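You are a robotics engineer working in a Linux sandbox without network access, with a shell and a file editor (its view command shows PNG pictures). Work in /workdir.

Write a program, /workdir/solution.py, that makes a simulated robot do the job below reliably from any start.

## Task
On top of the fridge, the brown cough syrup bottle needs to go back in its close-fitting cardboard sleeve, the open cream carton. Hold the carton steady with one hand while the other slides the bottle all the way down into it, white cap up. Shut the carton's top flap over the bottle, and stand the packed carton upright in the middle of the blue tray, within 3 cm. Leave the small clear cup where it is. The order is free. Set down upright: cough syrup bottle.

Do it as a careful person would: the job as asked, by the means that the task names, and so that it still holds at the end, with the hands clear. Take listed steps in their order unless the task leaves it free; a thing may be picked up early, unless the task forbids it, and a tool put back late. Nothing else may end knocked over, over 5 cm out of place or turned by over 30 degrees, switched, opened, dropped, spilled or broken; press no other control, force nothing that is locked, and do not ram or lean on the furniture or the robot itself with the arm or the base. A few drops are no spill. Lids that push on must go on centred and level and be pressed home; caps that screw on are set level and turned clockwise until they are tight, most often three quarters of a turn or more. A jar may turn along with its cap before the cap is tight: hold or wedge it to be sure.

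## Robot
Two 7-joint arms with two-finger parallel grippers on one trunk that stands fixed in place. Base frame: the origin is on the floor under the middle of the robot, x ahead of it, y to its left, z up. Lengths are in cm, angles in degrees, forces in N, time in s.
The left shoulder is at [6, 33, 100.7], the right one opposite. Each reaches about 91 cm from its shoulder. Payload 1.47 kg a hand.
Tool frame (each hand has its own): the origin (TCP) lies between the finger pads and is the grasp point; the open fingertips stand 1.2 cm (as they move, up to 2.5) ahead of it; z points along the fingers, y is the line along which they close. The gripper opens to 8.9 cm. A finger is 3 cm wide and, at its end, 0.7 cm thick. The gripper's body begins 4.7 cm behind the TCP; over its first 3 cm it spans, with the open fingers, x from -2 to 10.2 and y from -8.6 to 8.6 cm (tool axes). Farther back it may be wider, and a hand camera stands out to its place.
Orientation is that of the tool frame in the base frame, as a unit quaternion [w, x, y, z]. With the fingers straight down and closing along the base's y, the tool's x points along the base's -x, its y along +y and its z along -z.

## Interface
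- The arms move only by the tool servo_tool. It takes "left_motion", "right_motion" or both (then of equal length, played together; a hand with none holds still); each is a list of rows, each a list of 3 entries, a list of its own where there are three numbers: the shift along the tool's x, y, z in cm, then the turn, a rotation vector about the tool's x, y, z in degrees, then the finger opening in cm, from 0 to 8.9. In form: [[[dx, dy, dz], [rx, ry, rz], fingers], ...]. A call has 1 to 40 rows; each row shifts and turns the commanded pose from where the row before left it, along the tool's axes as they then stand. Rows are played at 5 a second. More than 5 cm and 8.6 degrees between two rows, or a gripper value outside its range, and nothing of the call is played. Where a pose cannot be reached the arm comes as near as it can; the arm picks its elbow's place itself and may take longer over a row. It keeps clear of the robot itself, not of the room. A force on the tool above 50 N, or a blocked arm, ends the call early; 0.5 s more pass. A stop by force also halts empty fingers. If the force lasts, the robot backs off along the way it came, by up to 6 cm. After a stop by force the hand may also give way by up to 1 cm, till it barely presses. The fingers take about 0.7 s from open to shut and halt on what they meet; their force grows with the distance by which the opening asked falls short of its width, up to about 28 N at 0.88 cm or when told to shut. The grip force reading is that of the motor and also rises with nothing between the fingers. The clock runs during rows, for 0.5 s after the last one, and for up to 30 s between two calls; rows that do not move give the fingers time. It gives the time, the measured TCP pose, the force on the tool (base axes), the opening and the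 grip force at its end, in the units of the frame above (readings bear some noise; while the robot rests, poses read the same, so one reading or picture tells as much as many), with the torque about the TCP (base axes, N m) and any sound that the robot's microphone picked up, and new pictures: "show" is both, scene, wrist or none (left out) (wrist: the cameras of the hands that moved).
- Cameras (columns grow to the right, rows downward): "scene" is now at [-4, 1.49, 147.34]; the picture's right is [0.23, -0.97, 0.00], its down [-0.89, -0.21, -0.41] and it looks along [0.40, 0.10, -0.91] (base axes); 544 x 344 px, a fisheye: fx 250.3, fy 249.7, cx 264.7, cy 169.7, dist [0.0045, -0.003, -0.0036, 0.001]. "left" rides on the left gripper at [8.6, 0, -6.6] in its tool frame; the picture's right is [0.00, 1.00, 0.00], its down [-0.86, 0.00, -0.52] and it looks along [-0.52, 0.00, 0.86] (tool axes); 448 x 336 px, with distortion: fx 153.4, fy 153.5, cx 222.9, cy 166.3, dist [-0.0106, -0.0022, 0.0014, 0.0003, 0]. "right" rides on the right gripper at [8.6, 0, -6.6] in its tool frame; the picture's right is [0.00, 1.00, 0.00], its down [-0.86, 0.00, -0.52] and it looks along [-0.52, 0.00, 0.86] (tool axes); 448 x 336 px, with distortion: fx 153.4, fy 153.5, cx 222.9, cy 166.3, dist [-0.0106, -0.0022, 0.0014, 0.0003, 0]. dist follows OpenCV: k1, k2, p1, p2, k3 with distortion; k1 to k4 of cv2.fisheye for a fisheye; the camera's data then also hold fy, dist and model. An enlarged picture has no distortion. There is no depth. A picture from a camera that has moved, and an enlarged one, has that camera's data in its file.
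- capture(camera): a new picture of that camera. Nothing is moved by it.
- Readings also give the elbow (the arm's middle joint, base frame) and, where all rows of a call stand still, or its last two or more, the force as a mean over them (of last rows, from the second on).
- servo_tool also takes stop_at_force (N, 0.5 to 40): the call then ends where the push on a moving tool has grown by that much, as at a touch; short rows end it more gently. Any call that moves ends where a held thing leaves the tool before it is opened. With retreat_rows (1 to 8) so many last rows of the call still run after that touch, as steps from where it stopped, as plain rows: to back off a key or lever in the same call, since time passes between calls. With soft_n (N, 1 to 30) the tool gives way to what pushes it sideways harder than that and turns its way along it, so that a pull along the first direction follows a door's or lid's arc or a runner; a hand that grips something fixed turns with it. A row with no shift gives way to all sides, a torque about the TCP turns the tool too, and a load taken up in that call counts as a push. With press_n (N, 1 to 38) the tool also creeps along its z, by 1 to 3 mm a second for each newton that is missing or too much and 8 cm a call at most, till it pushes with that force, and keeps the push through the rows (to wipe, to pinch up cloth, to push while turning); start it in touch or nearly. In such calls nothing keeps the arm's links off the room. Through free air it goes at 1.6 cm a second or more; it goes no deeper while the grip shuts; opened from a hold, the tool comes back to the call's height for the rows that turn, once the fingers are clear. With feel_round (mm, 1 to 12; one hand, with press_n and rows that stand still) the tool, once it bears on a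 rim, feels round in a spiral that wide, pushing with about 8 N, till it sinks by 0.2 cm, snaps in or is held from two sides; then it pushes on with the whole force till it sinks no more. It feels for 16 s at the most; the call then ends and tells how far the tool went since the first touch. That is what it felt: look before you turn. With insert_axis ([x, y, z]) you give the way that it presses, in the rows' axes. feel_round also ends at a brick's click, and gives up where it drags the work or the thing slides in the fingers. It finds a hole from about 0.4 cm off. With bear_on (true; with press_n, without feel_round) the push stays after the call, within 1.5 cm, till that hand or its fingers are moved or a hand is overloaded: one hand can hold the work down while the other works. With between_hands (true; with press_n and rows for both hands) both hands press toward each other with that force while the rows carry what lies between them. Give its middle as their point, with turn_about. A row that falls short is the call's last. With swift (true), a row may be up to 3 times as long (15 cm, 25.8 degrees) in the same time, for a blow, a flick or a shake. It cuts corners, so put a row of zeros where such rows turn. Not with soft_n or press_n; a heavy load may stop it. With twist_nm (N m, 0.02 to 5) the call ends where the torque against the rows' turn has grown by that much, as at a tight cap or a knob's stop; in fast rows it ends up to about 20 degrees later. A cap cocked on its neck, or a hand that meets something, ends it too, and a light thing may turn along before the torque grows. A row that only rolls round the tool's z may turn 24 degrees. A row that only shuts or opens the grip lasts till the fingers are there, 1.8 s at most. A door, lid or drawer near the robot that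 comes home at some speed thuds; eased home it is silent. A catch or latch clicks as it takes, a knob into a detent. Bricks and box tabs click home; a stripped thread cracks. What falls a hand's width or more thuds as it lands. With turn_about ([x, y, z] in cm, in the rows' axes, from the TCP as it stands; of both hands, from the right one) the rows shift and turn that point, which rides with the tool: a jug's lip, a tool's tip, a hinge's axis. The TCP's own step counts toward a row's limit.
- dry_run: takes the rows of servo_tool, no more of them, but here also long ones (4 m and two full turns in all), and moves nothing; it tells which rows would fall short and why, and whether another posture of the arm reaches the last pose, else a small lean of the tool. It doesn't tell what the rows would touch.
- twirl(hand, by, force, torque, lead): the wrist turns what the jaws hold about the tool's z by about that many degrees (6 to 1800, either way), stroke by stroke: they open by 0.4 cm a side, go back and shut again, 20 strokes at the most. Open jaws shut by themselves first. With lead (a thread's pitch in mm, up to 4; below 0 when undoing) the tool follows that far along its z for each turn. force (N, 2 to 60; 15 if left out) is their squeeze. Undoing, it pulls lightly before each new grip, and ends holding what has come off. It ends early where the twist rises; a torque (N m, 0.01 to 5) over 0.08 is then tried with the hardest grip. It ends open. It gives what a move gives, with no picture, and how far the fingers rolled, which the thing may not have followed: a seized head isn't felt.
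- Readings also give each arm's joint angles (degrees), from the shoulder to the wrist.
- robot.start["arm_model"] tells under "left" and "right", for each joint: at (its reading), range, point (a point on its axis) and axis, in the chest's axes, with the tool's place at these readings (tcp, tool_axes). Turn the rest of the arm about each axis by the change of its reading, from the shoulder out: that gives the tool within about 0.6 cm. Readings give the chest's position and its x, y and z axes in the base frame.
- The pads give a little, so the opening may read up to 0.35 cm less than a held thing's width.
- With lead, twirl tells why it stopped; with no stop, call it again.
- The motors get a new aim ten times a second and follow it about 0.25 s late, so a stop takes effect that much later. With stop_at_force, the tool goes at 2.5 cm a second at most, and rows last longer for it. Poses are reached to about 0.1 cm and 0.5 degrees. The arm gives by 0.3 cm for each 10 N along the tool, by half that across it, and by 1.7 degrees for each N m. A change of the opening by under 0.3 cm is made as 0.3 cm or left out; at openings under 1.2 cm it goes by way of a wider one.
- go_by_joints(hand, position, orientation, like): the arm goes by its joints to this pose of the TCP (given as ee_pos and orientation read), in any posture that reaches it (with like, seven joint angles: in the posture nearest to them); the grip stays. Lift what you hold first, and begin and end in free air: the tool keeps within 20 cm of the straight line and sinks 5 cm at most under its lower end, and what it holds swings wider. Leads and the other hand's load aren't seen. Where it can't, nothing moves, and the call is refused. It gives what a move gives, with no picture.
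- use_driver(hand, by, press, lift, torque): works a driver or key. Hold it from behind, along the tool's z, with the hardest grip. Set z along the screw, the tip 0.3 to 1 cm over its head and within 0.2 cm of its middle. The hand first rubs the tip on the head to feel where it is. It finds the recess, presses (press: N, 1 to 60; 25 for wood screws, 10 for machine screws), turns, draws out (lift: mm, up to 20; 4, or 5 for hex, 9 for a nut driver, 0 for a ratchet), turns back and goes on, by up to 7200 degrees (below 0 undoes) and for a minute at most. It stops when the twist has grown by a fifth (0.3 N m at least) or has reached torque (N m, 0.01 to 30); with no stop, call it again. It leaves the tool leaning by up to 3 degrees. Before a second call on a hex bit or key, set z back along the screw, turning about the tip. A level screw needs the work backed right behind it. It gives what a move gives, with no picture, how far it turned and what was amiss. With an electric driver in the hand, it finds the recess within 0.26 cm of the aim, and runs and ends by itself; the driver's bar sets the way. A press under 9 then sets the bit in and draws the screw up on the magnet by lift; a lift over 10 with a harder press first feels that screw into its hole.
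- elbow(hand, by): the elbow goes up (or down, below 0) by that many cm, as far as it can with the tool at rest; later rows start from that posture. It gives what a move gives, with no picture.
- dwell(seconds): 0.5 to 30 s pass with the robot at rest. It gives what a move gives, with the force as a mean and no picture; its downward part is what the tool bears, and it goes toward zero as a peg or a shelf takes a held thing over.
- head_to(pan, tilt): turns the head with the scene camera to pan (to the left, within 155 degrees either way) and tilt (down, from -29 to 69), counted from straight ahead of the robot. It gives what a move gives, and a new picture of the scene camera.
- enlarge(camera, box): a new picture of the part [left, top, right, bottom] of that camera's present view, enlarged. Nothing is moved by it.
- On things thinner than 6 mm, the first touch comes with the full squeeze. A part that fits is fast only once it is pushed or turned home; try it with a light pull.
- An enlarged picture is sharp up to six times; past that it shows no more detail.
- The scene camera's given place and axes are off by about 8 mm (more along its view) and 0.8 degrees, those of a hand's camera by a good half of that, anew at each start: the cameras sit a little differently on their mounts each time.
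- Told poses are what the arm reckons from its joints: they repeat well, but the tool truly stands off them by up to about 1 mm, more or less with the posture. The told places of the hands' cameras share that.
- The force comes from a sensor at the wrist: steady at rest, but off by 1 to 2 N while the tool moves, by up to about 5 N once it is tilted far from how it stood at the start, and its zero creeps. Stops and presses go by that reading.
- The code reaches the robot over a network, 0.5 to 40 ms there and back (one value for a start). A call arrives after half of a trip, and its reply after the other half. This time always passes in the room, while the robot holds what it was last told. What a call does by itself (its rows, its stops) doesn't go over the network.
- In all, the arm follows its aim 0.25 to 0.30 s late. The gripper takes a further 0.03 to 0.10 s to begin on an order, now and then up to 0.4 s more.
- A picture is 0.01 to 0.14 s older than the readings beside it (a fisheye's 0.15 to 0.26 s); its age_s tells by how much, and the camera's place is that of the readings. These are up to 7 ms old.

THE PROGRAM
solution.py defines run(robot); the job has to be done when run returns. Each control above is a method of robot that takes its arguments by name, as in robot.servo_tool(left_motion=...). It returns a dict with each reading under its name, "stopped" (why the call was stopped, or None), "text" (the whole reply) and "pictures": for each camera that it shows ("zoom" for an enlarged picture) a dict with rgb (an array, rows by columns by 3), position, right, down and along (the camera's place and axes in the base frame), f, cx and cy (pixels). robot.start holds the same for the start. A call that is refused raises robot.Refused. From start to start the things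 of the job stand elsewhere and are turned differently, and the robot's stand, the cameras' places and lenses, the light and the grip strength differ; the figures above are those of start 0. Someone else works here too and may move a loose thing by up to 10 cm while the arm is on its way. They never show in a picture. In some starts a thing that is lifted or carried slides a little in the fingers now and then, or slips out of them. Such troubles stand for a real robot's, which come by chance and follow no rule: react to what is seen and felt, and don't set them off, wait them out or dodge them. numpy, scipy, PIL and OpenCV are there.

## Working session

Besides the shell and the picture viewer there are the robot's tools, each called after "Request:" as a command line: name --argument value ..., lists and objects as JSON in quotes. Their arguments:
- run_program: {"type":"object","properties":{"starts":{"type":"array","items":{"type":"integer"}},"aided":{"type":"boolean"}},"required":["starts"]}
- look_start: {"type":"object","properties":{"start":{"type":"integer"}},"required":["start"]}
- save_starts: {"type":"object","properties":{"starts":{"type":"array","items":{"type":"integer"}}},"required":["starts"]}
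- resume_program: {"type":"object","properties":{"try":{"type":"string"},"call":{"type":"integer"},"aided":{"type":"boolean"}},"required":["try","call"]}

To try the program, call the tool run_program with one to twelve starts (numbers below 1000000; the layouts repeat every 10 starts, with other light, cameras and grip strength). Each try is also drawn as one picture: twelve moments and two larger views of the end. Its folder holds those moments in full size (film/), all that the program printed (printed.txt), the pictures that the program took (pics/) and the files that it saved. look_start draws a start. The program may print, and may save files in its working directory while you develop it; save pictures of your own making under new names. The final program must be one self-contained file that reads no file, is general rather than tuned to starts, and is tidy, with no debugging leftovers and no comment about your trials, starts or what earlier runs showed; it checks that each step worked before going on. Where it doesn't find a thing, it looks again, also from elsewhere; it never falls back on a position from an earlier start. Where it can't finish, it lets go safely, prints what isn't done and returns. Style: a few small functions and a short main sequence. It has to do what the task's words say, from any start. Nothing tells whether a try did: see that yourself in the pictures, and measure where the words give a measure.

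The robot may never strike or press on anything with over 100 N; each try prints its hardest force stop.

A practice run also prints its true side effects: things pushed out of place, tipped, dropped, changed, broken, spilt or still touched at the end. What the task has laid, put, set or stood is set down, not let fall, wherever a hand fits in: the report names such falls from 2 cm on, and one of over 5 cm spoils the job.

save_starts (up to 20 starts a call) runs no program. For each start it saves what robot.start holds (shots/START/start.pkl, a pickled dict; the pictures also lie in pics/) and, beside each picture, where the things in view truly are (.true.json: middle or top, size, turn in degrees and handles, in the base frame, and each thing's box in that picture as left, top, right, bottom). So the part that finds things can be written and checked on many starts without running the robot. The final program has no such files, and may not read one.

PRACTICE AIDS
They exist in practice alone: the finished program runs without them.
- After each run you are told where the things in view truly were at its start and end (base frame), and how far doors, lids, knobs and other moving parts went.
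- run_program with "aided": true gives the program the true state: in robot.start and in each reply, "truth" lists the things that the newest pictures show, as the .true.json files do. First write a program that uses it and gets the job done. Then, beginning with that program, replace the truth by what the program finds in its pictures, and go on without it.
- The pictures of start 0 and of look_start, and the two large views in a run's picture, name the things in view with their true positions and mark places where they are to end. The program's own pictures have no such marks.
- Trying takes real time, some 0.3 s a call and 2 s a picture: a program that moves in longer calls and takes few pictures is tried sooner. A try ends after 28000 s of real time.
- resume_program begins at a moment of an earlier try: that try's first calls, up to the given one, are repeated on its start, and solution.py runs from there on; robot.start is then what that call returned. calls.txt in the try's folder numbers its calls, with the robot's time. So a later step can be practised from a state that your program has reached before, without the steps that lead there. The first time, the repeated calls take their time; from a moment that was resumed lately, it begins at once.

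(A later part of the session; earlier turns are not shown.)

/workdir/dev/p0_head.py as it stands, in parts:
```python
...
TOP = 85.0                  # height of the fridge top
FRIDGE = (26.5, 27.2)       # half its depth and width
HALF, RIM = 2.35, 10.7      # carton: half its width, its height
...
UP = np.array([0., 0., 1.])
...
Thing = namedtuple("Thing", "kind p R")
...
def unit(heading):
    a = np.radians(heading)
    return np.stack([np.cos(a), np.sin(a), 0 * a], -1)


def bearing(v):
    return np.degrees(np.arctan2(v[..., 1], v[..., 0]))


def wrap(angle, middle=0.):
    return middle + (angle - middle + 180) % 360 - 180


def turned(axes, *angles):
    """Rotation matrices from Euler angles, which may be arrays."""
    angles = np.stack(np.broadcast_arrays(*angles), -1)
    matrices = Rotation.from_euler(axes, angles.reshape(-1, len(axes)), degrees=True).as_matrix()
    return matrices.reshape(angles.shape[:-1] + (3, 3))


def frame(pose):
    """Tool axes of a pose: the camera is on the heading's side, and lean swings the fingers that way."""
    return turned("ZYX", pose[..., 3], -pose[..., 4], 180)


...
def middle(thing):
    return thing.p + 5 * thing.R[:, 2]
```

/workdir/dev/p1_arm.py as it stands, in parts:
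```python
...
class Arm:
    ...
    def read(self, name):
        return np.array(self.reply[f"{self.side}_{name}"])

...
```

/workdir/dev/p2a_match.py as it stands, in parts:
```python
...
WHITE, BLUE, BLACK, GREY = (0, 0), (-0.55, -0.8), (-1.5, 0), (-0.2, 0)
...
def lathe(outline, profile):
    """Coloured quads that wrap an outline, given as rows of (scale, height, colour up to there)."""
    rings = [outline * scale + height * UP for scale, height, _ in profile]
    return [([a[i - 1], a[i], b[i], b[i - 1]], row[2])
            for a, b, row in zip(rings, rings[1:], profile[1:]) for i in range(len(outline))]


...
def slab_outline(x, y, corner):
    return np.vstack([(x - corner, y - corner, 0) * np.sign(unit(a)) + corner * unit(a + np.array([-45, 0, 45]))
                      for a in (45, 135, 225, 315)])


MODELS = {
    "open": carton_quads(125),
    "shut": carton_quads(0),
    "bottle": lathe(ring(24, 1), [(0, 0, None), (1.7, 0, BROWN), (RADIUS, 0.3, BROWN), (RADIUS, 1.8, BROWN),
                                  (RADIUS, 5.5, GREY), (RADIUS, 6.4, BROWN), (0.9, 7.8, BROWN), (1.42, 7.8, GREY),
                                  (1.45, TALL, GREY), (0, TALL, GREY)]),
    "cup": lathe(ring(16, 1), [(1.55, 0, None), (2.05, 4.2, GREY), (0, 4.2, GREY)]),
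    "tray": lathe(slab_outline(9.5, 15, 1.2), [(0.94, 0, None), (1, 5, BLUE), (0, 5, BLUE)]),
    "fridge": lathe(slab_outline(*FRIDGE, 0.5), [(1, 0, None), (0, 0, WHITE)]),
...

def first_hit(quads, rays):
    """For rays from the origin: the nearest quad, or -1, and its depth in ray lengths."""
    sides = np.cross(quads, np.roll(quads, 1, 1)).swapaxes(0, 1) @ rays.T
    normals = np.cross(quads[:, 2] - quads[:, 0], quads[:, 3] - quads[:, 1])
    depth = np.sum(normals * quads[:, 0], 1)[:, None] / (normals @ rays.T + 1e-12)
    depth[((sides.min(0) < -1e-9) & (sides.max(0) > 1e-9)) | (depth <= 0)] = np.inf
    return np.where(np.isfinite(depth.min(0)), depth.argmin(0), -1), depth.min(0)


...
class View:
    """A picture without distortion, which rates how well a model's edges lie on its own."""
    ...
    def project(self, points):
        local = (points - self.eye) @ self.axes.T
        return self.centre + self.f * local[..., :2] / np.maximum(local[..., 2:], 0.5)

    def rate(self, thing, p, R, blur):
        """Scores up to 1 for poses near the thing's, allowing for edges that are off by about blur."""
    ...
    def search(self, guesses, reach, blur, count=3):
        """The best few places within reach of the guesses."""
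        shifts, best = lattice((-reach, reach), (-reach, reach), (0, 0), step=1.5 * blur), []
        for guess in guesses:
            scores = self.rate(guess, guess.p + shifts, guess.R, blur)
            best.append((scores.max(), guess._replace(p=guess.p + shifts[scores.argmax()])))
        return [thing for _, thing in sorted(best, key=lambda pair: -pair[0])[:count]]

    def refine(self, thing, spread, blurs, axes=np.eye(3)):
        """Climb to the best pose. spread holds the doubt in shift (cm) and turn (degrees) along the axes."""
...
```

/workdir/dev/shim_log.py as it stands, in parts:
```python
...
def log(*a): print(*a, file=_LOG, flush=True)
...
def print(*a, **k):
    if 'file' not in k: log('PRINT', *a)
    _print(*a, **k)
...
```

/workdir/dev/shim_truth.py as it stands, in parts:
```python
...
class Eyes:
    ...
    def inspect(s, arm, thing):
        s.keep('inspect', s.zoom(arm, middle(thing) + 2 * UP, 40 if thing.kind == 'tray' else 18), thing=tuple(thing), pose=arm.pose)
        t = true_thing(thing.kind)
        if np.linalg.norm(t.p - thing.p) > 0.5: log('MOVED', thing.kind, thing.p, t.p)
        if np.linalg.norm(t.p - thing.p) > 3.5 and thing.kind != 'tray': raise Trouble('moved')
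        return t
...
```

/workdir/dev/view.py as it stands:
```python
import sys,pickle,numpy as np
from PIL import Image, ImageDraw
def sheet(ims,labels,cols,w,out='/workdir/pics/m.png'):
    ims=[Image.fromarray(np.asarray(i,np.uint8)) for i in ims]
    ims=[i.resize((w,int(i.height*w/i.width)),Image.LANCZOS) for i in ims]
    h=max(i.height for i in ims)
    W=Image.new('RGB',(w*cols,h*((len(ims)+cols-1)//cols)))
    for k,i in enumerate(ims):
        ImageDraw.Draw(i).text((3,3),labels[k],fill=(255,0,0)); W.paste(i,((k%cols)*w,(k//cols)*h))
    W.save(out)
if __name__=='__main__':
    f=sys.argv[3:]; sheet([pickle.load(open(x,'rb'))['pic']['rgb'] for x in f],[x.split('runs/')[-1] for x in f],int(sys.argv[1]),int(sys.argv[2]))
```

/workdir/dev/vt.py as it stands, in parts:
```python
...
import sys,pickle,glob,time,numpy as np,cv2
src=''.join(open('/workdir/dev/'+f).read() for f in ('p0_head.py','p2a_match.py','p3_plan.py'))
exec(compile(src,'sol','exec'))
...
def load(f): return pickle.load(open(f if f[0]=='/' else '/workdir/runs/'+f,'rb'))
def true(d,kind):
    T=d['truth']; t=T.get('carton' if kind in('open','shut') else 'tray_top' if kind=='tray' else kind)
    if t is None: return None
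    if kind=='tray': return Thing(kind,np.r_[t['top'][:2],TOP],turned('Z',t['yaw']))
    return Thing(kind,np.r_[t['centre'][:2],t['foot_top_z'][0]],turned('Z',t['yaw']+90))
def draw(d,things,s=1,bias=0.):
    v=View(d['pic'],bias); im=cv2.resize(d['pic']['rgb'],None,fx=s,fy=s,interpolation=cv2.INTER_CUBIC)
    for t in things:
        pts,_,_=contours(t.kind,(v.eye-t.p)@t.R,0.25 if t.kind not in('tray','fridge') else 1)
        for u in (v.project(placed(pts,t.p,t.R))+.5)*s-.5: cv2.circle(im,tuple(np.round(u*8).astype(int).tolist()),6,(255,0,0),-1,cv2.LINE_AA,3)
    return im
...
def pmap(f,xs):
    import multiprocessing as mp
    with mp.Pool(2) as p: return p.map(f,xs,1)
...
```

View /workdir/pics/m.png

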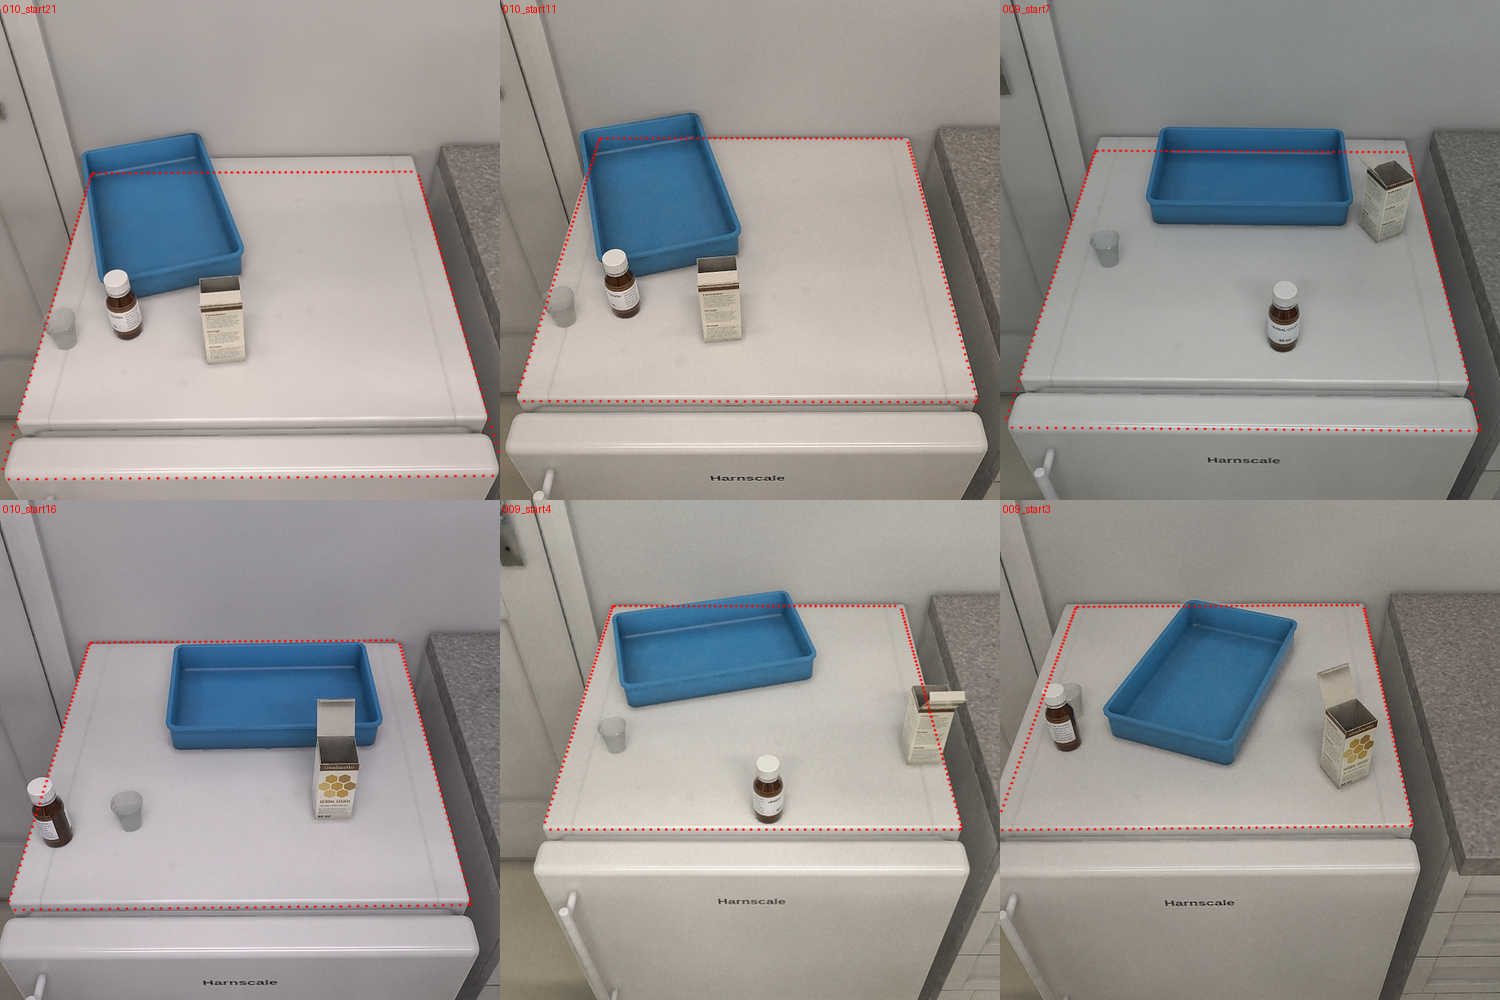

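```bash
cd /workdir/dev; cat > t5.py <<'E'
from vt import *
def fr(q):
    X,Y,g,w,z,Yd=q
    return lathe(slab_outline(X,Y,.5),[(1,0,None),(0,0,WHITE)])+lathe(slab_outline(w/2,Yd,.5)-[X+g+w/2,0,0],[(1,z,None),(1,z,WHITE)])[:0]+[([(-X-g-a*w,b*Yd,z) for a,b in((0,-1),(0,1),(1,1),(1,-1))],WHITE)]
def tr(q):
    X,Y,c,s,h,l=q
    return lathe(slab_outline(X,Y,c),[(s,0,None),(1,h-l,BLUE),(1,h,BLUE),(0,h,BLUE)])
def tune(a):
    kind,mk,q,dqs,blur=a; q=np.array(q,float); MODELS[kind]=mk(q); S=[]
    for f in sorted(glob.glob('/workdir/runs/0[01][09]*/d01_survey.pkl')):
        d=load(f); v=View(d['pic']); l=int(f.split('start')[1].split('/')[0])%10
        # camera shift from the carton and the bottle
        off=np.mean([v.refine(v.search([true(d,k)],3.5,.35)[0],[.4,.4,0,0,0,3],[.25,.14])[1].p-true(d,k).p for k in('open','bottle')],0)
        v=View(d['pic'],-off)
        t=true(d,kind) if kind=='tray' else v.search([Thing('fridge',np.array([x,0,TOP]),np.eye(3)) for x in (58,68,78)],7,0.5)[0]
        S.append([f,v,t,d])
    for it in range(4):
        for s in S: s[2]=s[1].refine(s[2],[.5,.5,.3,0,0,1],[.4,.25])[1]
        for k in range(len(q)):
            best=[]
            for dq in (-2,-1,0,1,2):
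                r=q.copy(); r[k]+=dq*dqs[k]; MODELS[kind]=mk(r)
                best.append((np.mean([v.rate(t,t.p[None],t.R,blur)[0] for _,v,t,_ in S]),r[k]))
            q[k]=max(best)[1]
        MODELS[kind]=mk(q); print(kind,q,max(best)[0])
    if kind=='tray': print(np.mean([t.p-true(d,kind).p for _,v,t,d in S],0),np.std([t.p-true(d,kind).p for _,v,t,d in S],0))
    else: print(' '.join(f"{f.split('start')[1].split('/')[0]}:({t.p[0]-q[0]:.1f},{t.p[1]:.1f},{t.p[2]:.1f})" for f,v,t,d in S))
pmap(tune,[('fridge',fr,[26.7,27.3,1.2,4.2,0,27.3],[.15,.15,.2,.2,.2,.2],.3),('tray',tr,[9.5,15,1.2,.94,5,.6],[.1,.1,.2,.01,.1,.1],.25)])
E
time python3 t5.py
```

```text
tray [ 9.6  15.1   1.    0.94  4.9   0.6 ] 0.708249872509945
tray [ 9.6  15.1   1.    0.94  4.9   0.6 ] 0.7236184048256833
tray [ 9.6  15.1   1.    0.94  4.9   0.6 ] 0.7259820547269863
tray [ 9.6  15.1   1.    0.94  4.9   0.6 ] 0.7260367272637276
[-1.19 -0.1   1.32] [0.86 0.23 0.81]
fridge [26.7  27.45  1.4   4.6   0.2  26.9 ] 0.5310161974524
fridge [26.7 27.6  1.6  4.6  0.4 26.9] 0.5487954172770859
fridge [26.7  27.75  1.6   4.8   0.4  27.1 ] 0.5655617829358343
fridge [26.7  27.75  1.6   5.    0.4  27.1 ] 0.5725551225617737
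0:(42.1,1.9,84.9) 1:(37.1,1.6,85.1) 2:(38.5,1.8,83.6) 3:(45.8,7.0,86.1) 4:(47.7,1.8,84.4) 5:(32.9,2.0,84.1) 7:(43.7,2.0,83.5) 8:(42.9,-3.3,84.0) 9:(49.7,1.9,82.8) 10:(42.9,2.0,84.1) 11:(37.9,1.9,84.3) 12:(38.3,2.0,83.5) 13:(47.7,6.9,84.1) 14:(46.8,2.3,85.1) 15:(33.0,2.0,83.7) 16:(38.4,2.2,83.7) 17:(44.1,1.9,82.6) 18:(43.2,-2.8,83.9) 19:(47.6,2.0,84.2) 20:(42.8,2.3,84.1) 21:(38.6,2.0,83.3)
real	0m16.629s
user	0m29.322s
sys	0m0.958s
```

```bash
cd /workdir/dev; python3 - <<'E'
s=open('p2a_match.py').read()
old=s[s.index('    "tray": lathe'):s.index('}\n\n\ndef first_hit')]
new='''    "tray": lathe(slab_outline(9.5, 15, 1), [(0.94, 0, None), (1, 4.4, BLUE), (1, 5, BLUE), (0, 5, BLUE)]),
    "fridge": [(slab_outline(*FRIDGE, 0)[::3], WHITE), (slab_outline(2.4, 27, 0)[::3] - [FRIDGE[0] + 3.9, 0, 0], WHITE)],
'''
s=s.replace(old,new); open('p2a_match.py','w').write(s)
E
sed -i 's/^FRIDGE = (26.5, 27.2) /FRIDGE = (26.5, 27.4) /' p0_head.py
sed -i 's/^FRONT=.*/FRONT=[42.3,37.3,37.6,46.7,47,32.5,37.8,42.8,42.3,47.4]; FY=[2,2,2,7,2,2,2,2,-3,2]/' vt.py
cat > t6.py <<'E'
from vt import *
def one(f):
    d=load(f); k=d['thing'][0]; t=true(d,k); v=View(d['pic']); rng=np.random.default_rng(len(f)+d['n'])
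    g=t._replace(p=t.p+np.r_[rng.uniform(-2.5,2.5,2),0],R=turned('Z',rng.uniform(-7,7))@t.R); t0=time.time()
    turns={'bottle':[0],'tray':range(-30,31,10)}.get(k,[a+b for a in (0,90,180,270) for b in (-7,0,7)])
    b=1. if k=='tray' else .25
    c=[v.refine(x,[b,b,b/2,0,0,3*(k!='bottle')],[b*.7,b*.35,b*.2]) for x in v.search([g._replace(R=turned('Z',a)@g.R) for a in turns],11 if k=='tray' else 4.5,b,4)]
    sc,e=max(c,key=lambda a:a[0]); yaw=lambda e: wrap(bearing(e.R[:,0])-bearing(t.R[:,0]))
    alt=max([s for s,x in c if abs(yaw(x))>20 or np.linalg.norm(x.p-t.p)>2.5],default=0)
    err=(middle(e)-middle(t))@turned('Z',d['pose'][3])
    far=v.search([g._replace(p=t.p+9*unit(a),R=turned('Z',r)@g.R) for a in (0,90,180,270) for r in list(turns)[:3]],4.5,b,2) if k!='tray' else []
    fs=max([v.refine(x,[b,b,b/2,0,0,3*(k!='bottle')],[b*.7,b*.35,b*.2])[0] for x in far],default=0)
    return f.split('start')[1][:-12],k,round(d['pose'][4]),sc,alt,fs,err,yaw(e)*(k!='bottle'),time.time()-t0
F=sorted(glob.glob('/workdir/runs/0[01][089]*/d*inspect.pkl'))
R=pmap(one,F); pickle.dump(R,open('/tmp/t6.pkl','wb'))
for k in ('open','shut','bottle','tray'):
  for lean in sorted({r[2] for r in R if r[1]==k}):
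    r=[x for x in R if x[1]==k and x[2]==lean]; E=np.array([x[6] for x in r]); sc=np.array([x[3] for x in r])
    print(k,lean,len(r),f"score min {sc.min():.2f} med {np.median(sc):.2f} margin {min(x[3]-x[4] for x in r):.2f} false {max(x[5] for x in r):.2f}",'mean',E.mean(0),'max',np.abs(E).max(0),'yaw',round(max(abs(x[7]) for x in r),1),f"{np.mean([x[8] for x in r]):.1f}s")
for x in R:
    if np.abs(x[6]).max()>1.1 or abs(x[7])>4: print(x[:3],np.round(x[3:6],2),x[6],round(x[7]))
E
time python3 t6.py
```

```text
open 0 36 score min 0.30 med 0.45 margin 0.00 false 0.39 mean [-0.18  0.08 -0.28] max [0.62 0.87 0.98] yaw 180.0 0.6s
open 20 4 score min 0.63 med 0.65 margin 0.30 false 0.26 mean [ 0.09 -0.31 -0.14] max [0.24 0.4  0.34] yaw 0.8 0.5s
open 65 4 score min 0.47 med 0.49 margin 0.05 false 0.14 mean [-0.03  0.25 -0.53] max [0.4  0.48 0.64] yaw 0.3 0.7s
open 70 46 score min 0.25 med 0.48 margin 0.00 false 0.16 mean [ 0.03 -0.03 -0.27] max [0.96 1.05 1.16] yaw 90.5 0.7s
shut 20 18 score min 0.36 med 0.44 margin 0.00 false 0.25 mean [-0.08 -0.05 -0.07] max [0.41 0.54 0.8 ] yaw 179.7 0.6s
shut 35 14 score min 0.18 med 0.48 margin 0.00 false 0.32 mean [ 0.24  0.02 -0.32] max [2.17 0.63 0.82] yaw 180.0 0.6s
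shut 50 18 score min 0.18 med 0.42 margin 0.00 false 0.27 mean [ 0.09  0.04 -0.26] max [1.19 2.88 1.16] yaw 179.9 0.6s
bottle 0 58 score min 0.31 med 0.40 margin 0.31 false 0.27 mean [-0.18 -0.   -0.25] max [1.26 0.58 0.99] yaw 0.0 0.4s
bottle 50 4 score min 0.43 med 0.44 margin 0.43 false 0.20 mean [ 0.01  0.4  -0.26] max [0.15 0.6  0.87] yaw 0.0 0.4s
tray 20 8 score min 0.44 med 0.49 margin 0.44 false 0.00 mean [ 0.05 -0.17  0.52] max [0.49 0.5  1.  ] yaw 1.0 0.3s
tray 35 6 score min 0.41 med 0.43 margin 0.41 false 0.00 mean [-0.05  0.02  0.5 ] max [0.43 0.59 1.27] yaw 1.2 0.3s
tray 50 8 score min 0.46 med 0.50 margin 0.13 false 0.00 mean [ 0.03 -0.03  0.33] max [0.74 0.32 1.1 ] yaw 0.9 0.3s
('6/d14', 'shut', 35) [0.22 0.22 0.12] [ 1.88  0.08 -0.73] 89
('6/d15', 'shut', 35) [0.46 0.46 0.32] [-0.03  0.13 -0.72] -180
('6/d17', 'shut', 50) [0.49 0.49 0.17] [ 0.1   0.14 -0.79] -179
('6/d18', 'shut', 50) [0.41 0.41 0.27] [ 0.12  0.12 -0.69] -179
('6/d20', 'shut', 35) [0.53 0.53 0.1 ] [-0.12  0.09 -0.79] -180
('6/d21', 'shut', 35) [0.52 0.52 0.13] [-0.1   0.14 -0.68] -179
('1/d03', 'open', 0) [0.48 0.48 0.15] [0.23 0.13 0.15] -180
('1/d04', 'open', 0) [0.45 0.45 0.18] [0.31 0.16 0.24] -180
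('1/d22', 'shut', 20) [0.44 0.44 0.16] [0.27 0.15 0.46] 179
('1/d23', 'shut', 20) [0.47 0.47 0.11] [0.27 0.21 0.23] 180
('2/d11', 'open', 70) [0.4  0.4  0.12] [-0.52 -0.57 -0.3 ] 90
('2/d19', 'shut', 35) [0.4  0.4  0.12] [ 1.14 -0.62 -0.36] 91
('3/d15', 'shut', 50) [0.42 0.42 0.13] [-0.17 -0.39  0.42] -179
('3/d16', 'shut', 50) [0.37 0.37 0.15] [-0.14 -0.41  0.49] -179
('4/d03', 'open', 0) [0.45 0.45 0.12] [-0.13 -0.08 -0.98] -179
('4/d04', 'open', 0) [0.44 0.44 0.23] [-0.07 -0.09 -0.91] -180
('4/d19', 'shut', 50) [0.52 0.52 0.14] [ 0.1  -0.14 -0.14] 180
('4/d20', 'shut', 50) [0.42 0.42 0.11] [ 0.04 -0.13 -0.04] 180
('8/d03', 'open', 0) [0.45 0.45 0.13] [-0.23  0.83 -0.24] -180
('8/d17', 'shut', 35) [0.54 0.54 0.06] [ 0.02  0.32 -0.33] -180
('8/d18', 'shut', 35) [0.53 0.53 0.1 ] [-0.01  0.32 -0.22] -180
('9/d03', 'open', 0) [0.45 0.45 0.12] [0.26 0.57 0.09] -180
('9/d04', 'open', 0) [0.37 0.37 0.16] [0.3  0.57 0.29] -180
('9/d20', 'shut', 50) [0.44 0.44 0.14] [ 0.12 -0.12 -0.06] 180
('9/d21', 'shut', 50) [0.41 0.41 0.16] [0.17 0.   0.06] 180
('11/d03', 'open', 0) [0.5  0.5  0.15] [-0.11  0.03 -0.11] -179
('11/d04', 'open', 0) [0.39 0.39 0.17] [ 0.1   0.04 -0.3 ] 90
('11/d07', 'open', 70) [0.25 0.25 0.16] [-0.96 -0.3  -0.66] 90
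('11/d08', 'open', 70) [0.25 0.25 0.09] [-0.76 -1.05 -0.72] -91
('11/d15', 'shut', 20) [0.47 0.47 0.11] [-0.13  0.06  0.08] 179
('12/d04', 'open', 0) [0.32 0.32 0.37] [-0.44  0.25 -0.83] 89
('12/d11', 'open', 70) [0.4  0.4  0.13] [ 0.54  0.2  -0.83] 89
('12/d12', 'open', 70) [0.34 0.34 0.15] [ 0.38  0.24 -1.16] 90
('13/d17', 'shut', 50) [0.45 0.45 0.19] [ 0.16 -0.28  0.25] -180
('13/d18', 'shut', 50) [0.41 0.41 0.09] [ 0.16 -0.27  0.24] 180
('14/d03', 'open', 0) [0.46 0.46 0.12] [-0.03 -0.27 -0.24] 178
('14/d04', 'open', 0) [0.39 0.39 0.2 ] [ 0.1  -0.23 -0.54] -90
('14/d07', 'bottle', 0) [0.43 0.   0.2 ] [-1.26 -0.3  -0.98] 0
('14/d14', 'bottle', 0) [0.33 0.   0.12] [-1.21 -0.34 -0.73] 0
('14/d15', 'bottle', 0) [0.37 0.   0.24] [-1.25 -0.35 -0.99] 0
('14/d19', 'shut', 50) [0.38 0.38 0.19] [-0.02 -0.42 -1.16] 180
('14/d20', 'shut', 50) [0.18 0.18 0.12] [ 1.19  2.88 -1.16] 176
('14/d21', 'tray', 50) [0.49 0.21 0.  ] [ 0.03 -0.06 -1.1 ] -1
('15/d20', 'shut', 20) [0.38 0.38 0.25] [-0.4  -0.13  0.1 ] 179
('15/d21', 'shut', 20) [0.4  0.4  0.19] [-0.33 -0.14  0.17] 180
('16/d17', 'shut', 35) [0.18 0.18 0.08] [ 2.17  0.07 -0.36] 90
('17/d20', 'shut', 50) [0.42 0.42 0.14] [-0.54 -0.07 -0.23] -180
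('17/d21', 'shut', 50) [0.3  0.3  0.17] [-0.38  0.03 -0.54] -180
('18/d03', 'open', 0) [0.42 0.42 0.14] [-0.47  0.4  -0.43] 180
('18/d15', 'shut', 35) [0.49 0.49 0.11] [-0.58 -0.04  0.4 ] -180
('18/d16', 'shut', 35) [0.48 0.48 0.11] [-0.61 -0.03  0.44] -180
('18/d17', 'tray', 35) [0.47 0.   0.  ] [-0.43  0.07  1.27] 0
('19/d03', 'open', 0) [0.41 0.41 0.14] [-0.36  0.21 -0.5 ] -180
('19/d04', 'open', 0) [0.34 0.34 0.14] [-0.41  0.2  -0.47] -90
('19/d19', 'shut', 50) [0.43 0.43 0.13] [ 0.16 -0.09 -0.48] 180
('19/d20', 'shut', 50) [0.39 0.39 0.1 ] [ 0.18 -0.06 -0.4 ] -180
('21/d03', 'open', 0) [0.45 0.45 0.21] [-0.42  0.11 -0.96] 179
('21/d04', 'open', 0) [0.3  0.3  0.18] [-0.62  0.03 -0.66] -90
('21/d17', 'shut', 20) [0.43 0.43 0.12] [-0.06  0.11 -0.8 ] 179
('21/d18', 'shut', 20) [0.48 0.48 0.12] [-0.01  0.1  -0.7 ] 180
real	1m2.831s
user	2m2.229s
sys	0m2.124s
```

```bash
cd /workdir/dev; cat > t7.py <<'E'
from vt import *
import re
def side(f,d):
    n=d['n']; L=[l for l in open(f.rsplit('/',1)[0]+'/log.txt') if l.startswith(f'#{n-1} ')][0]
    m=re.search(r' ([lr]) \[(.*?)\] h(\S+) l(\S+) .* w(\S+)',L); return m[1],np.r_[[float(x) for x in m[2].split()],d['pose'][3],float(m[4])],float(m[5])
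def one(f):
    d=load(f); k=d['thing'][0]
    if k=='tray': return None
    t=true(d,k); v=View(d['pic']); arm,pose,w=side(f,d)
    sc,e=max([v.refine(x,[.3,.3,.4,0,0,1*(k!='bottle')],[.2,.1,.05]) for x in v.search([t._replace(p=t.p+z*UP) for z in(-.7,0,.7)],1.6,.2,2)],key=lambda a:a[0])
    return dict(f=f,start=int(f.split('start')[1].split('/')[0]),arm=arm,pose=pose,w=w,k=k,sc=sc,off=(middle(e)-middle(t))@frame(pose))
if __name__=='__main__':
  R=[r for r in pmap(one,sorted(glob.glob('/workdir/runs/0[01][089]*/d*inspect.pkl'))) if r]; pickle.dump(R,open('/tmp/t7.pkl','wb'))
  M=[]
  for s in sorted({r['start'] for r in R}):
    o=''
    for a in 'lr':
        E=np.array([r['off'] for r in R if r['start']==s and r['arm']==a]); o+=f" {a} {np.median(E,0)} sd {E.std(0)}"; M.append(np.median(E,0))
    if s<8: print(s,o)
  print(np.mean(M,0),np.std(M,0))
  for k in('open','shut','bottle'): print(k,np.mean([r['off'] for r in R if r['k']==k],0),min(r['sc'] for r in R if r['k']==k))
  ims=[load(f)['pic']['rgb'] for f in ('009_start0/d04_inspect.pkl','009_start8/d08_inspect.pkl')]
  sheet([np.clip(255*(i/255.)**.55,0,255) for i in ims],['',''],2,750)
E
python3 t7.py
```

```text
0  l [-0.96  0.27  0.71] sd [0.11 0.02 0.26] r [ 0.08  0.48 -0.24] sd [0.06 0.05 0.08]
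1  l [ 0.19 -0.14  0.01] sd [0.2  0.02 0.42] r [-0.36 -0.11  0.25] sd [0.04 0.02 0.02]
2  l [-0.16  0.42  0.65] sd [0.07 0.06 0.21] r [-0.39  0.56 -0.43] sd [0.04 0.06 0.11]
3  l [-0.76 -0.03  0.98] sd [0.02 0.02 0.12] r [ 0.14  0.38 -0.35] sd [0.11 0.04 0.16]
4  l [-0.02  0.1   0.11] sd [0.15 0.02 0.29] r [-0.04  0.15  0.89] sd [0.04 0.07 0.1 ]
5  l [ 0.43  0.12 -0.44] sd [0.   0.   0.06] r [-0.44 -0.01  0.55] sd [0.07 0.11 0.08]
6  l [-0.43  0.21  0.93] sd [0.02 0.02 0.05] r [-0.58 -0.12  0.67] sd [0.06 0.04 0.11]
7  l [-0.06  0.01  0.25] sd [0.06 0.02 0.21] r [-0.15 -0.49  0.45] sd [0.08 0.03 0.03]
[-0.27  0.01  0.35] [0.38 0.31 0.46]
open [-0.22 -0.01  0.25] 0.3662054879324777
shut [-0.2   0.06  0.14] 0.25371541527553376
bottle [-0.37 -0.02  0.61] 0.27956025366689646
```

View /workdir/pics/m.png

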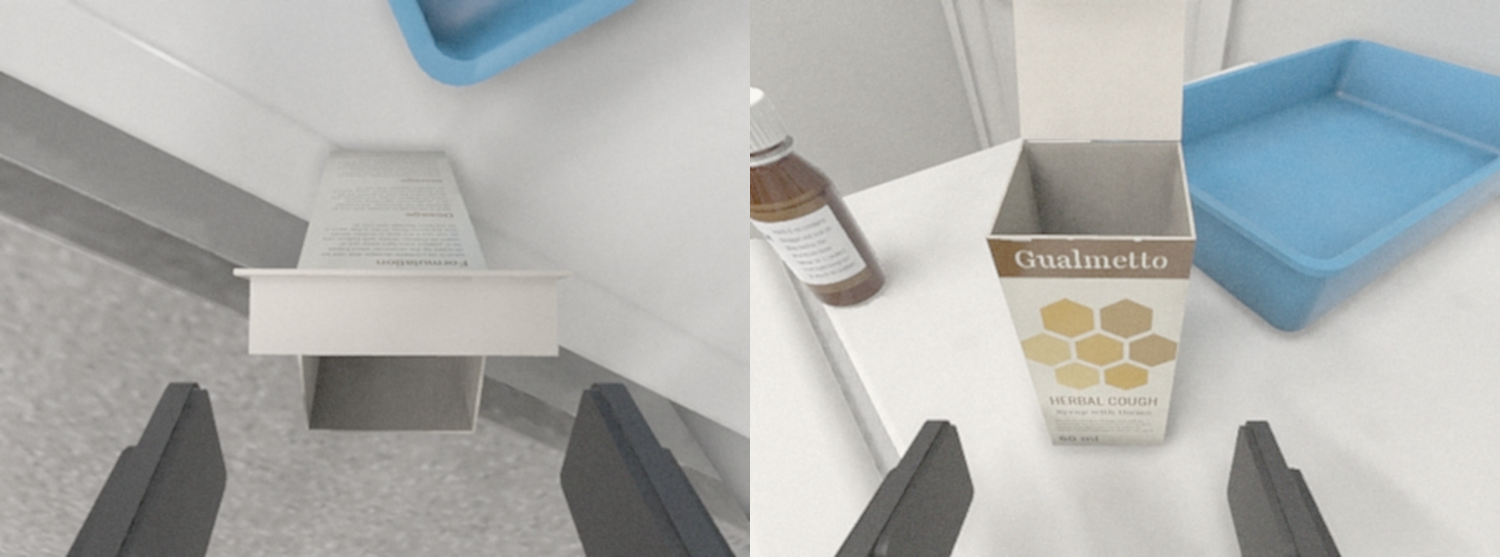

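```bash
cd /workdir/dev; cat > t8.py <<'E'
from vt import *
R=pickle.load(open('/tmp/t7.pkl','rb'))
def jaws(q):
    z0,w0,w1,t0,t1,y0,z1=q
    out=[]
    for s in(-1,1):
        a,b=[np.array([(-w,s*y0,z),(w,s*y0,z),(w,s*(y0+t),z),(-w,s*(y0+t),z)]) for w,t,z in((w1,t1,z1),(w0,t0,z0))]
        out+=[([a[i-1],a[i],b[i],b[i-1]],BLACK) for i in range(4)]+[(b,BLACK)]
    return out
q=np.array([1.7,1.1,1.5,.6,.9,3.8,-1.5])
ref={(s,a):np.median([r['off'] for r in R if r['start']==s and r['arm']==a and r['k']!='bottle'] or [r['off'] for r in R if r['start']==s and r['arm']==a],0) for s in {r['start'] for r in R} for a in 'lr'}
S=[]
for r in R:
    if int(r['f'].split('/d')[-1][:2])%2 and r['k']!='x': continue
    v=View(load(r['f'])['pic']); F=frame(r['pose']); t=Thing('jaws',r['pose'][:3]+F@ref[r['start'],r['arm']],F)
    if v.project(t.p)[1]<v.colours.shape[0]-25: S.append((r,v,t))
print(len(S)); S=S[::2]
for it,blur in enumerate((.25,.15,.1,.1,.07)):
    for k in range(6):
        best=[]
        for dq in (-2,-1,0,1,2):
            r=q.copy(); r[k]+=dq*blur*.4; MODELS['jaws']=jaws(r)
            best.append((np.mean([v.rate(t,t.p[None],t.R,blur)[0] for _,v,t in S]),r[k]))
        q[k]=max(best)[1]
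    print(q,max(best)[0])
MODELS['jaws']=jaws(q); E=[];ims=[]
for r,v,t in S:
    sc,e=v.refine(t._replace(p=r['pose'][:3]),[.4,.4,.5,0,0,0],[.4,.25,.12,.06,.04],t.R); E.append(np.r_[(e.p-t.p)@t.R,sc,r['w']]); ims.append(draw(load(r['f']),[e],2))
E=np.array(E); print(E.mean(0),E.std(0),np.abs(E).max(0),E[:,3].min()); sheet(ims[:4],['']*4,2,600)
E
python3 t8.py
```

```text
70
[ 1.5  1.3  1.6  0.7  1.   3.9 -1.5] 0.7039922256214051
[ 1.62  1.36  1.48  0.7   1.    3.9  -1.5 ] 0.6758233975764107
[ 1.54  1.36  1.48  0.7   1.    3.86 -1.5 ] 0.6585762287733855
[ 1.54  1.36  1.48  0.7   1.    3.86 -1.5 ] 0.6585762287733855
[ 1.54  1.42  1.45  0.7   1.    3.86 -1.5 ] 0.5086765072539629
[ 0.   -0.   -0.03  0.67  7.6 ] [0.07 0.07 0.14 0.08 0.03] [0.18 0.14 0.45 0.77 7.64] 0.4110382834633628
```

View /workdir/pics/m.png

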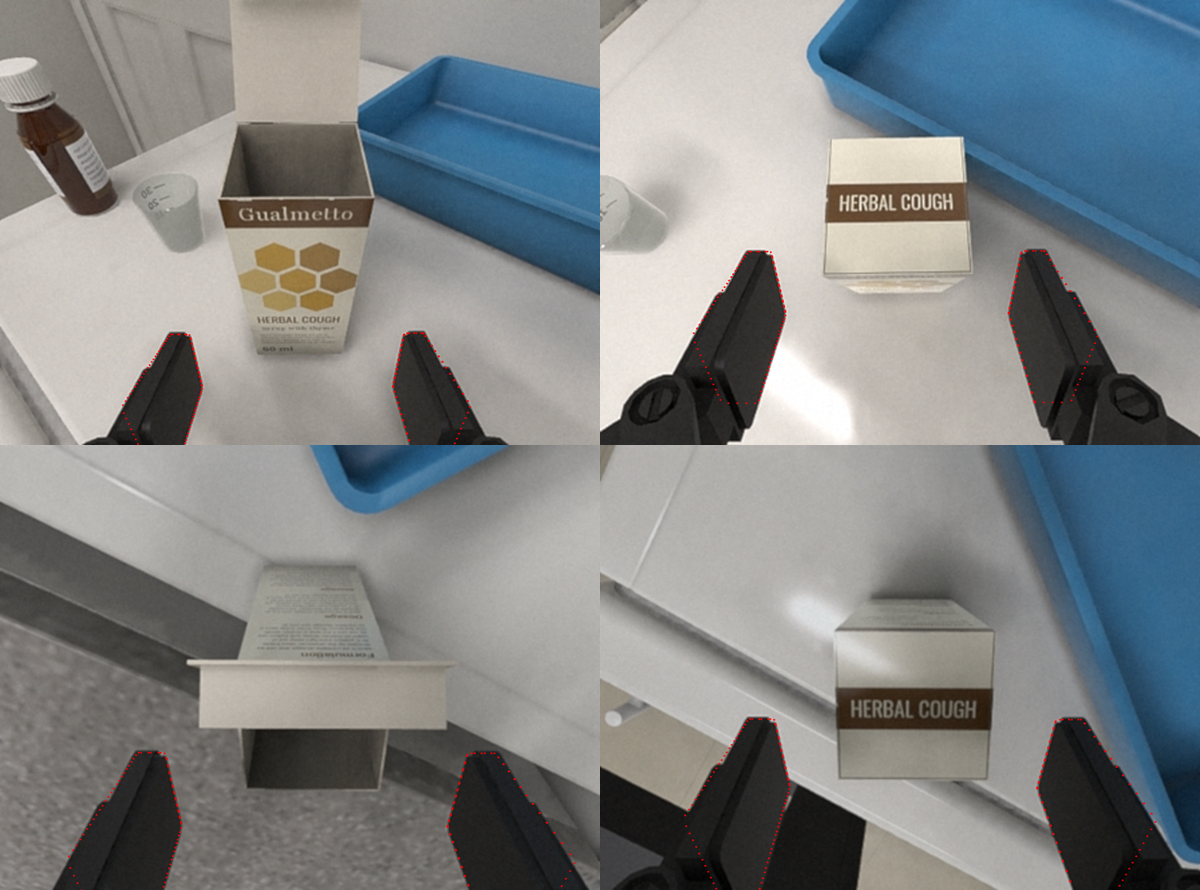

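```bash
cd /workdir/dev; python3 - <<'E'
s=open('p2a_match.py').read()
s=s.replace('''[FRIDGE[0] + 3.9, 0, 0], WHITE)],
''','''[FRIDGE[0] + 3.9, 0, 0], WHITE)],
    "fingers": [(np.add(quad, [0, y, 0]), BLACK) for y in (-4.24, 4.24)
                for quad, _ in lathe(slab_outline(1.42, 0.38, 0)[::3], [(1, -1.5, None), (1, 1.54, BLACK), (0, 1.54, BLACK)])],
''')
open('p2a_match.py','w').write(s)
E
cat > t9.py <<'E'
from vt import *
def one(f):
    d=load(f); t=true(d,'open'); v=View(d['pic']); h=t.R
    def fitc(v,t): return max([v.refine(x,[.3,.3,.3,1,1,2],[.2,.1,.05,.025]) for x in v.search([t._replace(p=t.p+z*UP) for z in(-.7,0,.7)],1.5,.15,2)],key=lambda a:a[0])
    sc,c=fitc(v,t); top=lambda t:t.p+RIM*t.R[:,2]
    k=int(f.split('/d')[-1][:2]); out=[]
    for g in sorted(glob.glob(f.rsplit('/',1)[0]+'/d*carried.pkl')):
        n=int(g.split('/d')[-1][:2])
        if not k<n<k+7: continue
        e=load(g); w=View(e['pic']); b=true(e,'bottle'); t2=true(e,'open')
        s2,c2=w.refine(c,[.05,.05,.05,.5,.5,.5],[.06,.025])
        guess=b._replace(p=b.p+top(c)-top(t)+np.random.default_rng(n).uniform(-.5,.5,3),R=c.R)
        s3,bb=max([w.refine(x,[.2,.2,.3,0,0,0],[.15,.08,.04,.025]) for x in w.search([guess._replace(p=guess.p+z*UP) for z in(-.5,0,.5)],1.2,.12,2)],key=lambda a:a[0])
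        out.append(np.r_[sc,s2,s3,(top(c2)-top(c))@h,(bb.p-top(c2))@c2.R-(b.p-top(t2))@h,np.degrees(c2.R[:,2]@h)[:2],(b.p-top(t2))[2]])
        if n==k+3: im=draw(e,[c2,bb],1)
    return f.split('start')[1][:-9],np.array(out),im if out else None
R=[r for r in pmap(one,sorted(glob.glob('/workdir/runs/0[01][089]*/d*held.pkl'))) if len(r[1])]
A=np.vstack([r[1] for r in R]); print(len(A)); print('sc held,carton,bottle | carton shift | rel err | tilt | gap'); 
for n,f in (('mean',np.mean),('sd',np.std),('min',np.min),('max',np.max)): print(n,f(A,0))
sheet([r[2] for r in R[::4]][:6],[r[0] for r in R[::4]],3,448)
E
time python3 t9.py
```

```text
41
sc held,carton,bottle | carton shift | rel err | tilt | gap
mean [ 0.47  0.43  0.35  0.03  0.   -0.06  0.22  0.05  0.16  0.2  -0.13  1.44]
sd [0.02 0.03 0.04 0.03 0.03 0.05 0.46 0.12 0.27 0.35 0.34 0.62]
min [ 0.43  0.36  0.26 -0.04 -0.06 -0.16 -0.27 -0.31 -0.54 -0.53 -0.9   0.7 ]
max [0.49 0.49 0.43 0.07 0.06 0.07 1.48 0.21 0.46 0.93 0.54 2.1 ]
real	0m12.736s
user	0m23.128s
sys	0m0.476s
```

View /workdir/pics/m.png

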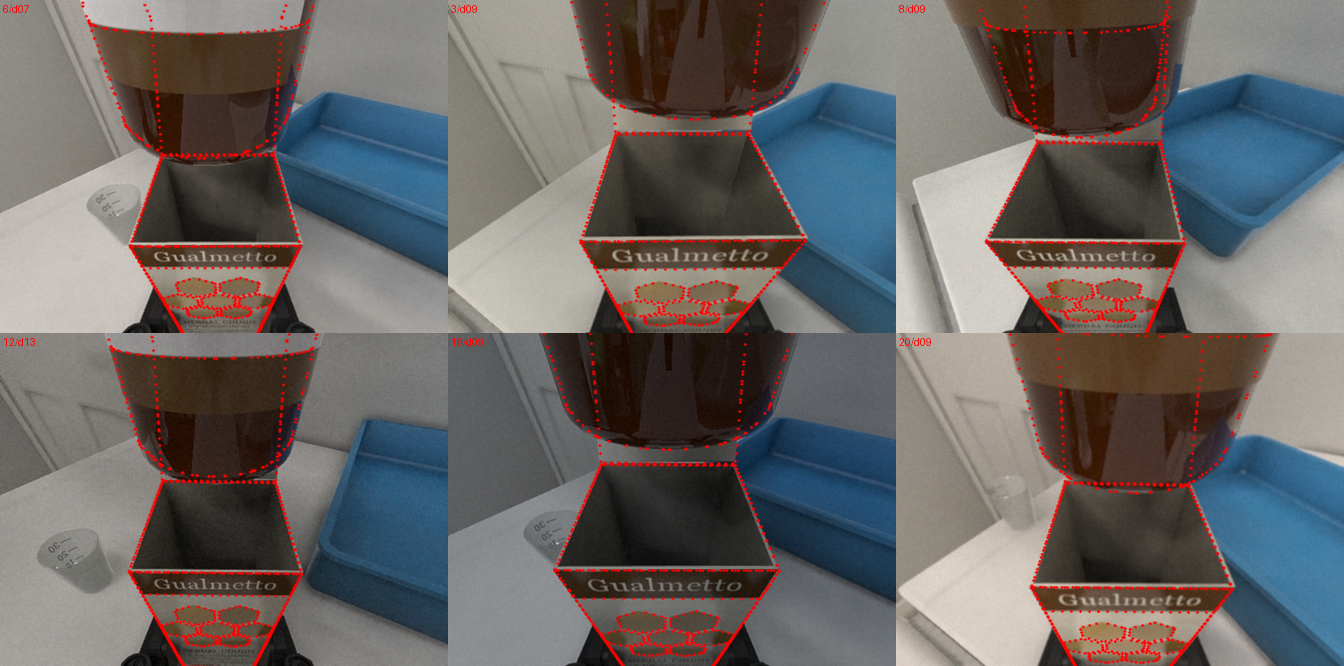

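```bash
cd /workdir/dev; cat > t10.py <<'E'
from vt import *
ims=[]
for f in ('008_start6/d11_carried.pkl','009_start8/d13_carried.pkl','010_start12/d17_carried.pkl','010_start20/d13_carried.pkl'):
    try: d=load(f)
    except Exception: print('no',f); continue
    im=d['pic']['rgb'][:190,70:400]; ims.append(np.clip(255*(im/im.max())**.6,0,255))
sheet(ims,['']*4,2,760)
E
python3 t10.py
```

```text
(no output)
```

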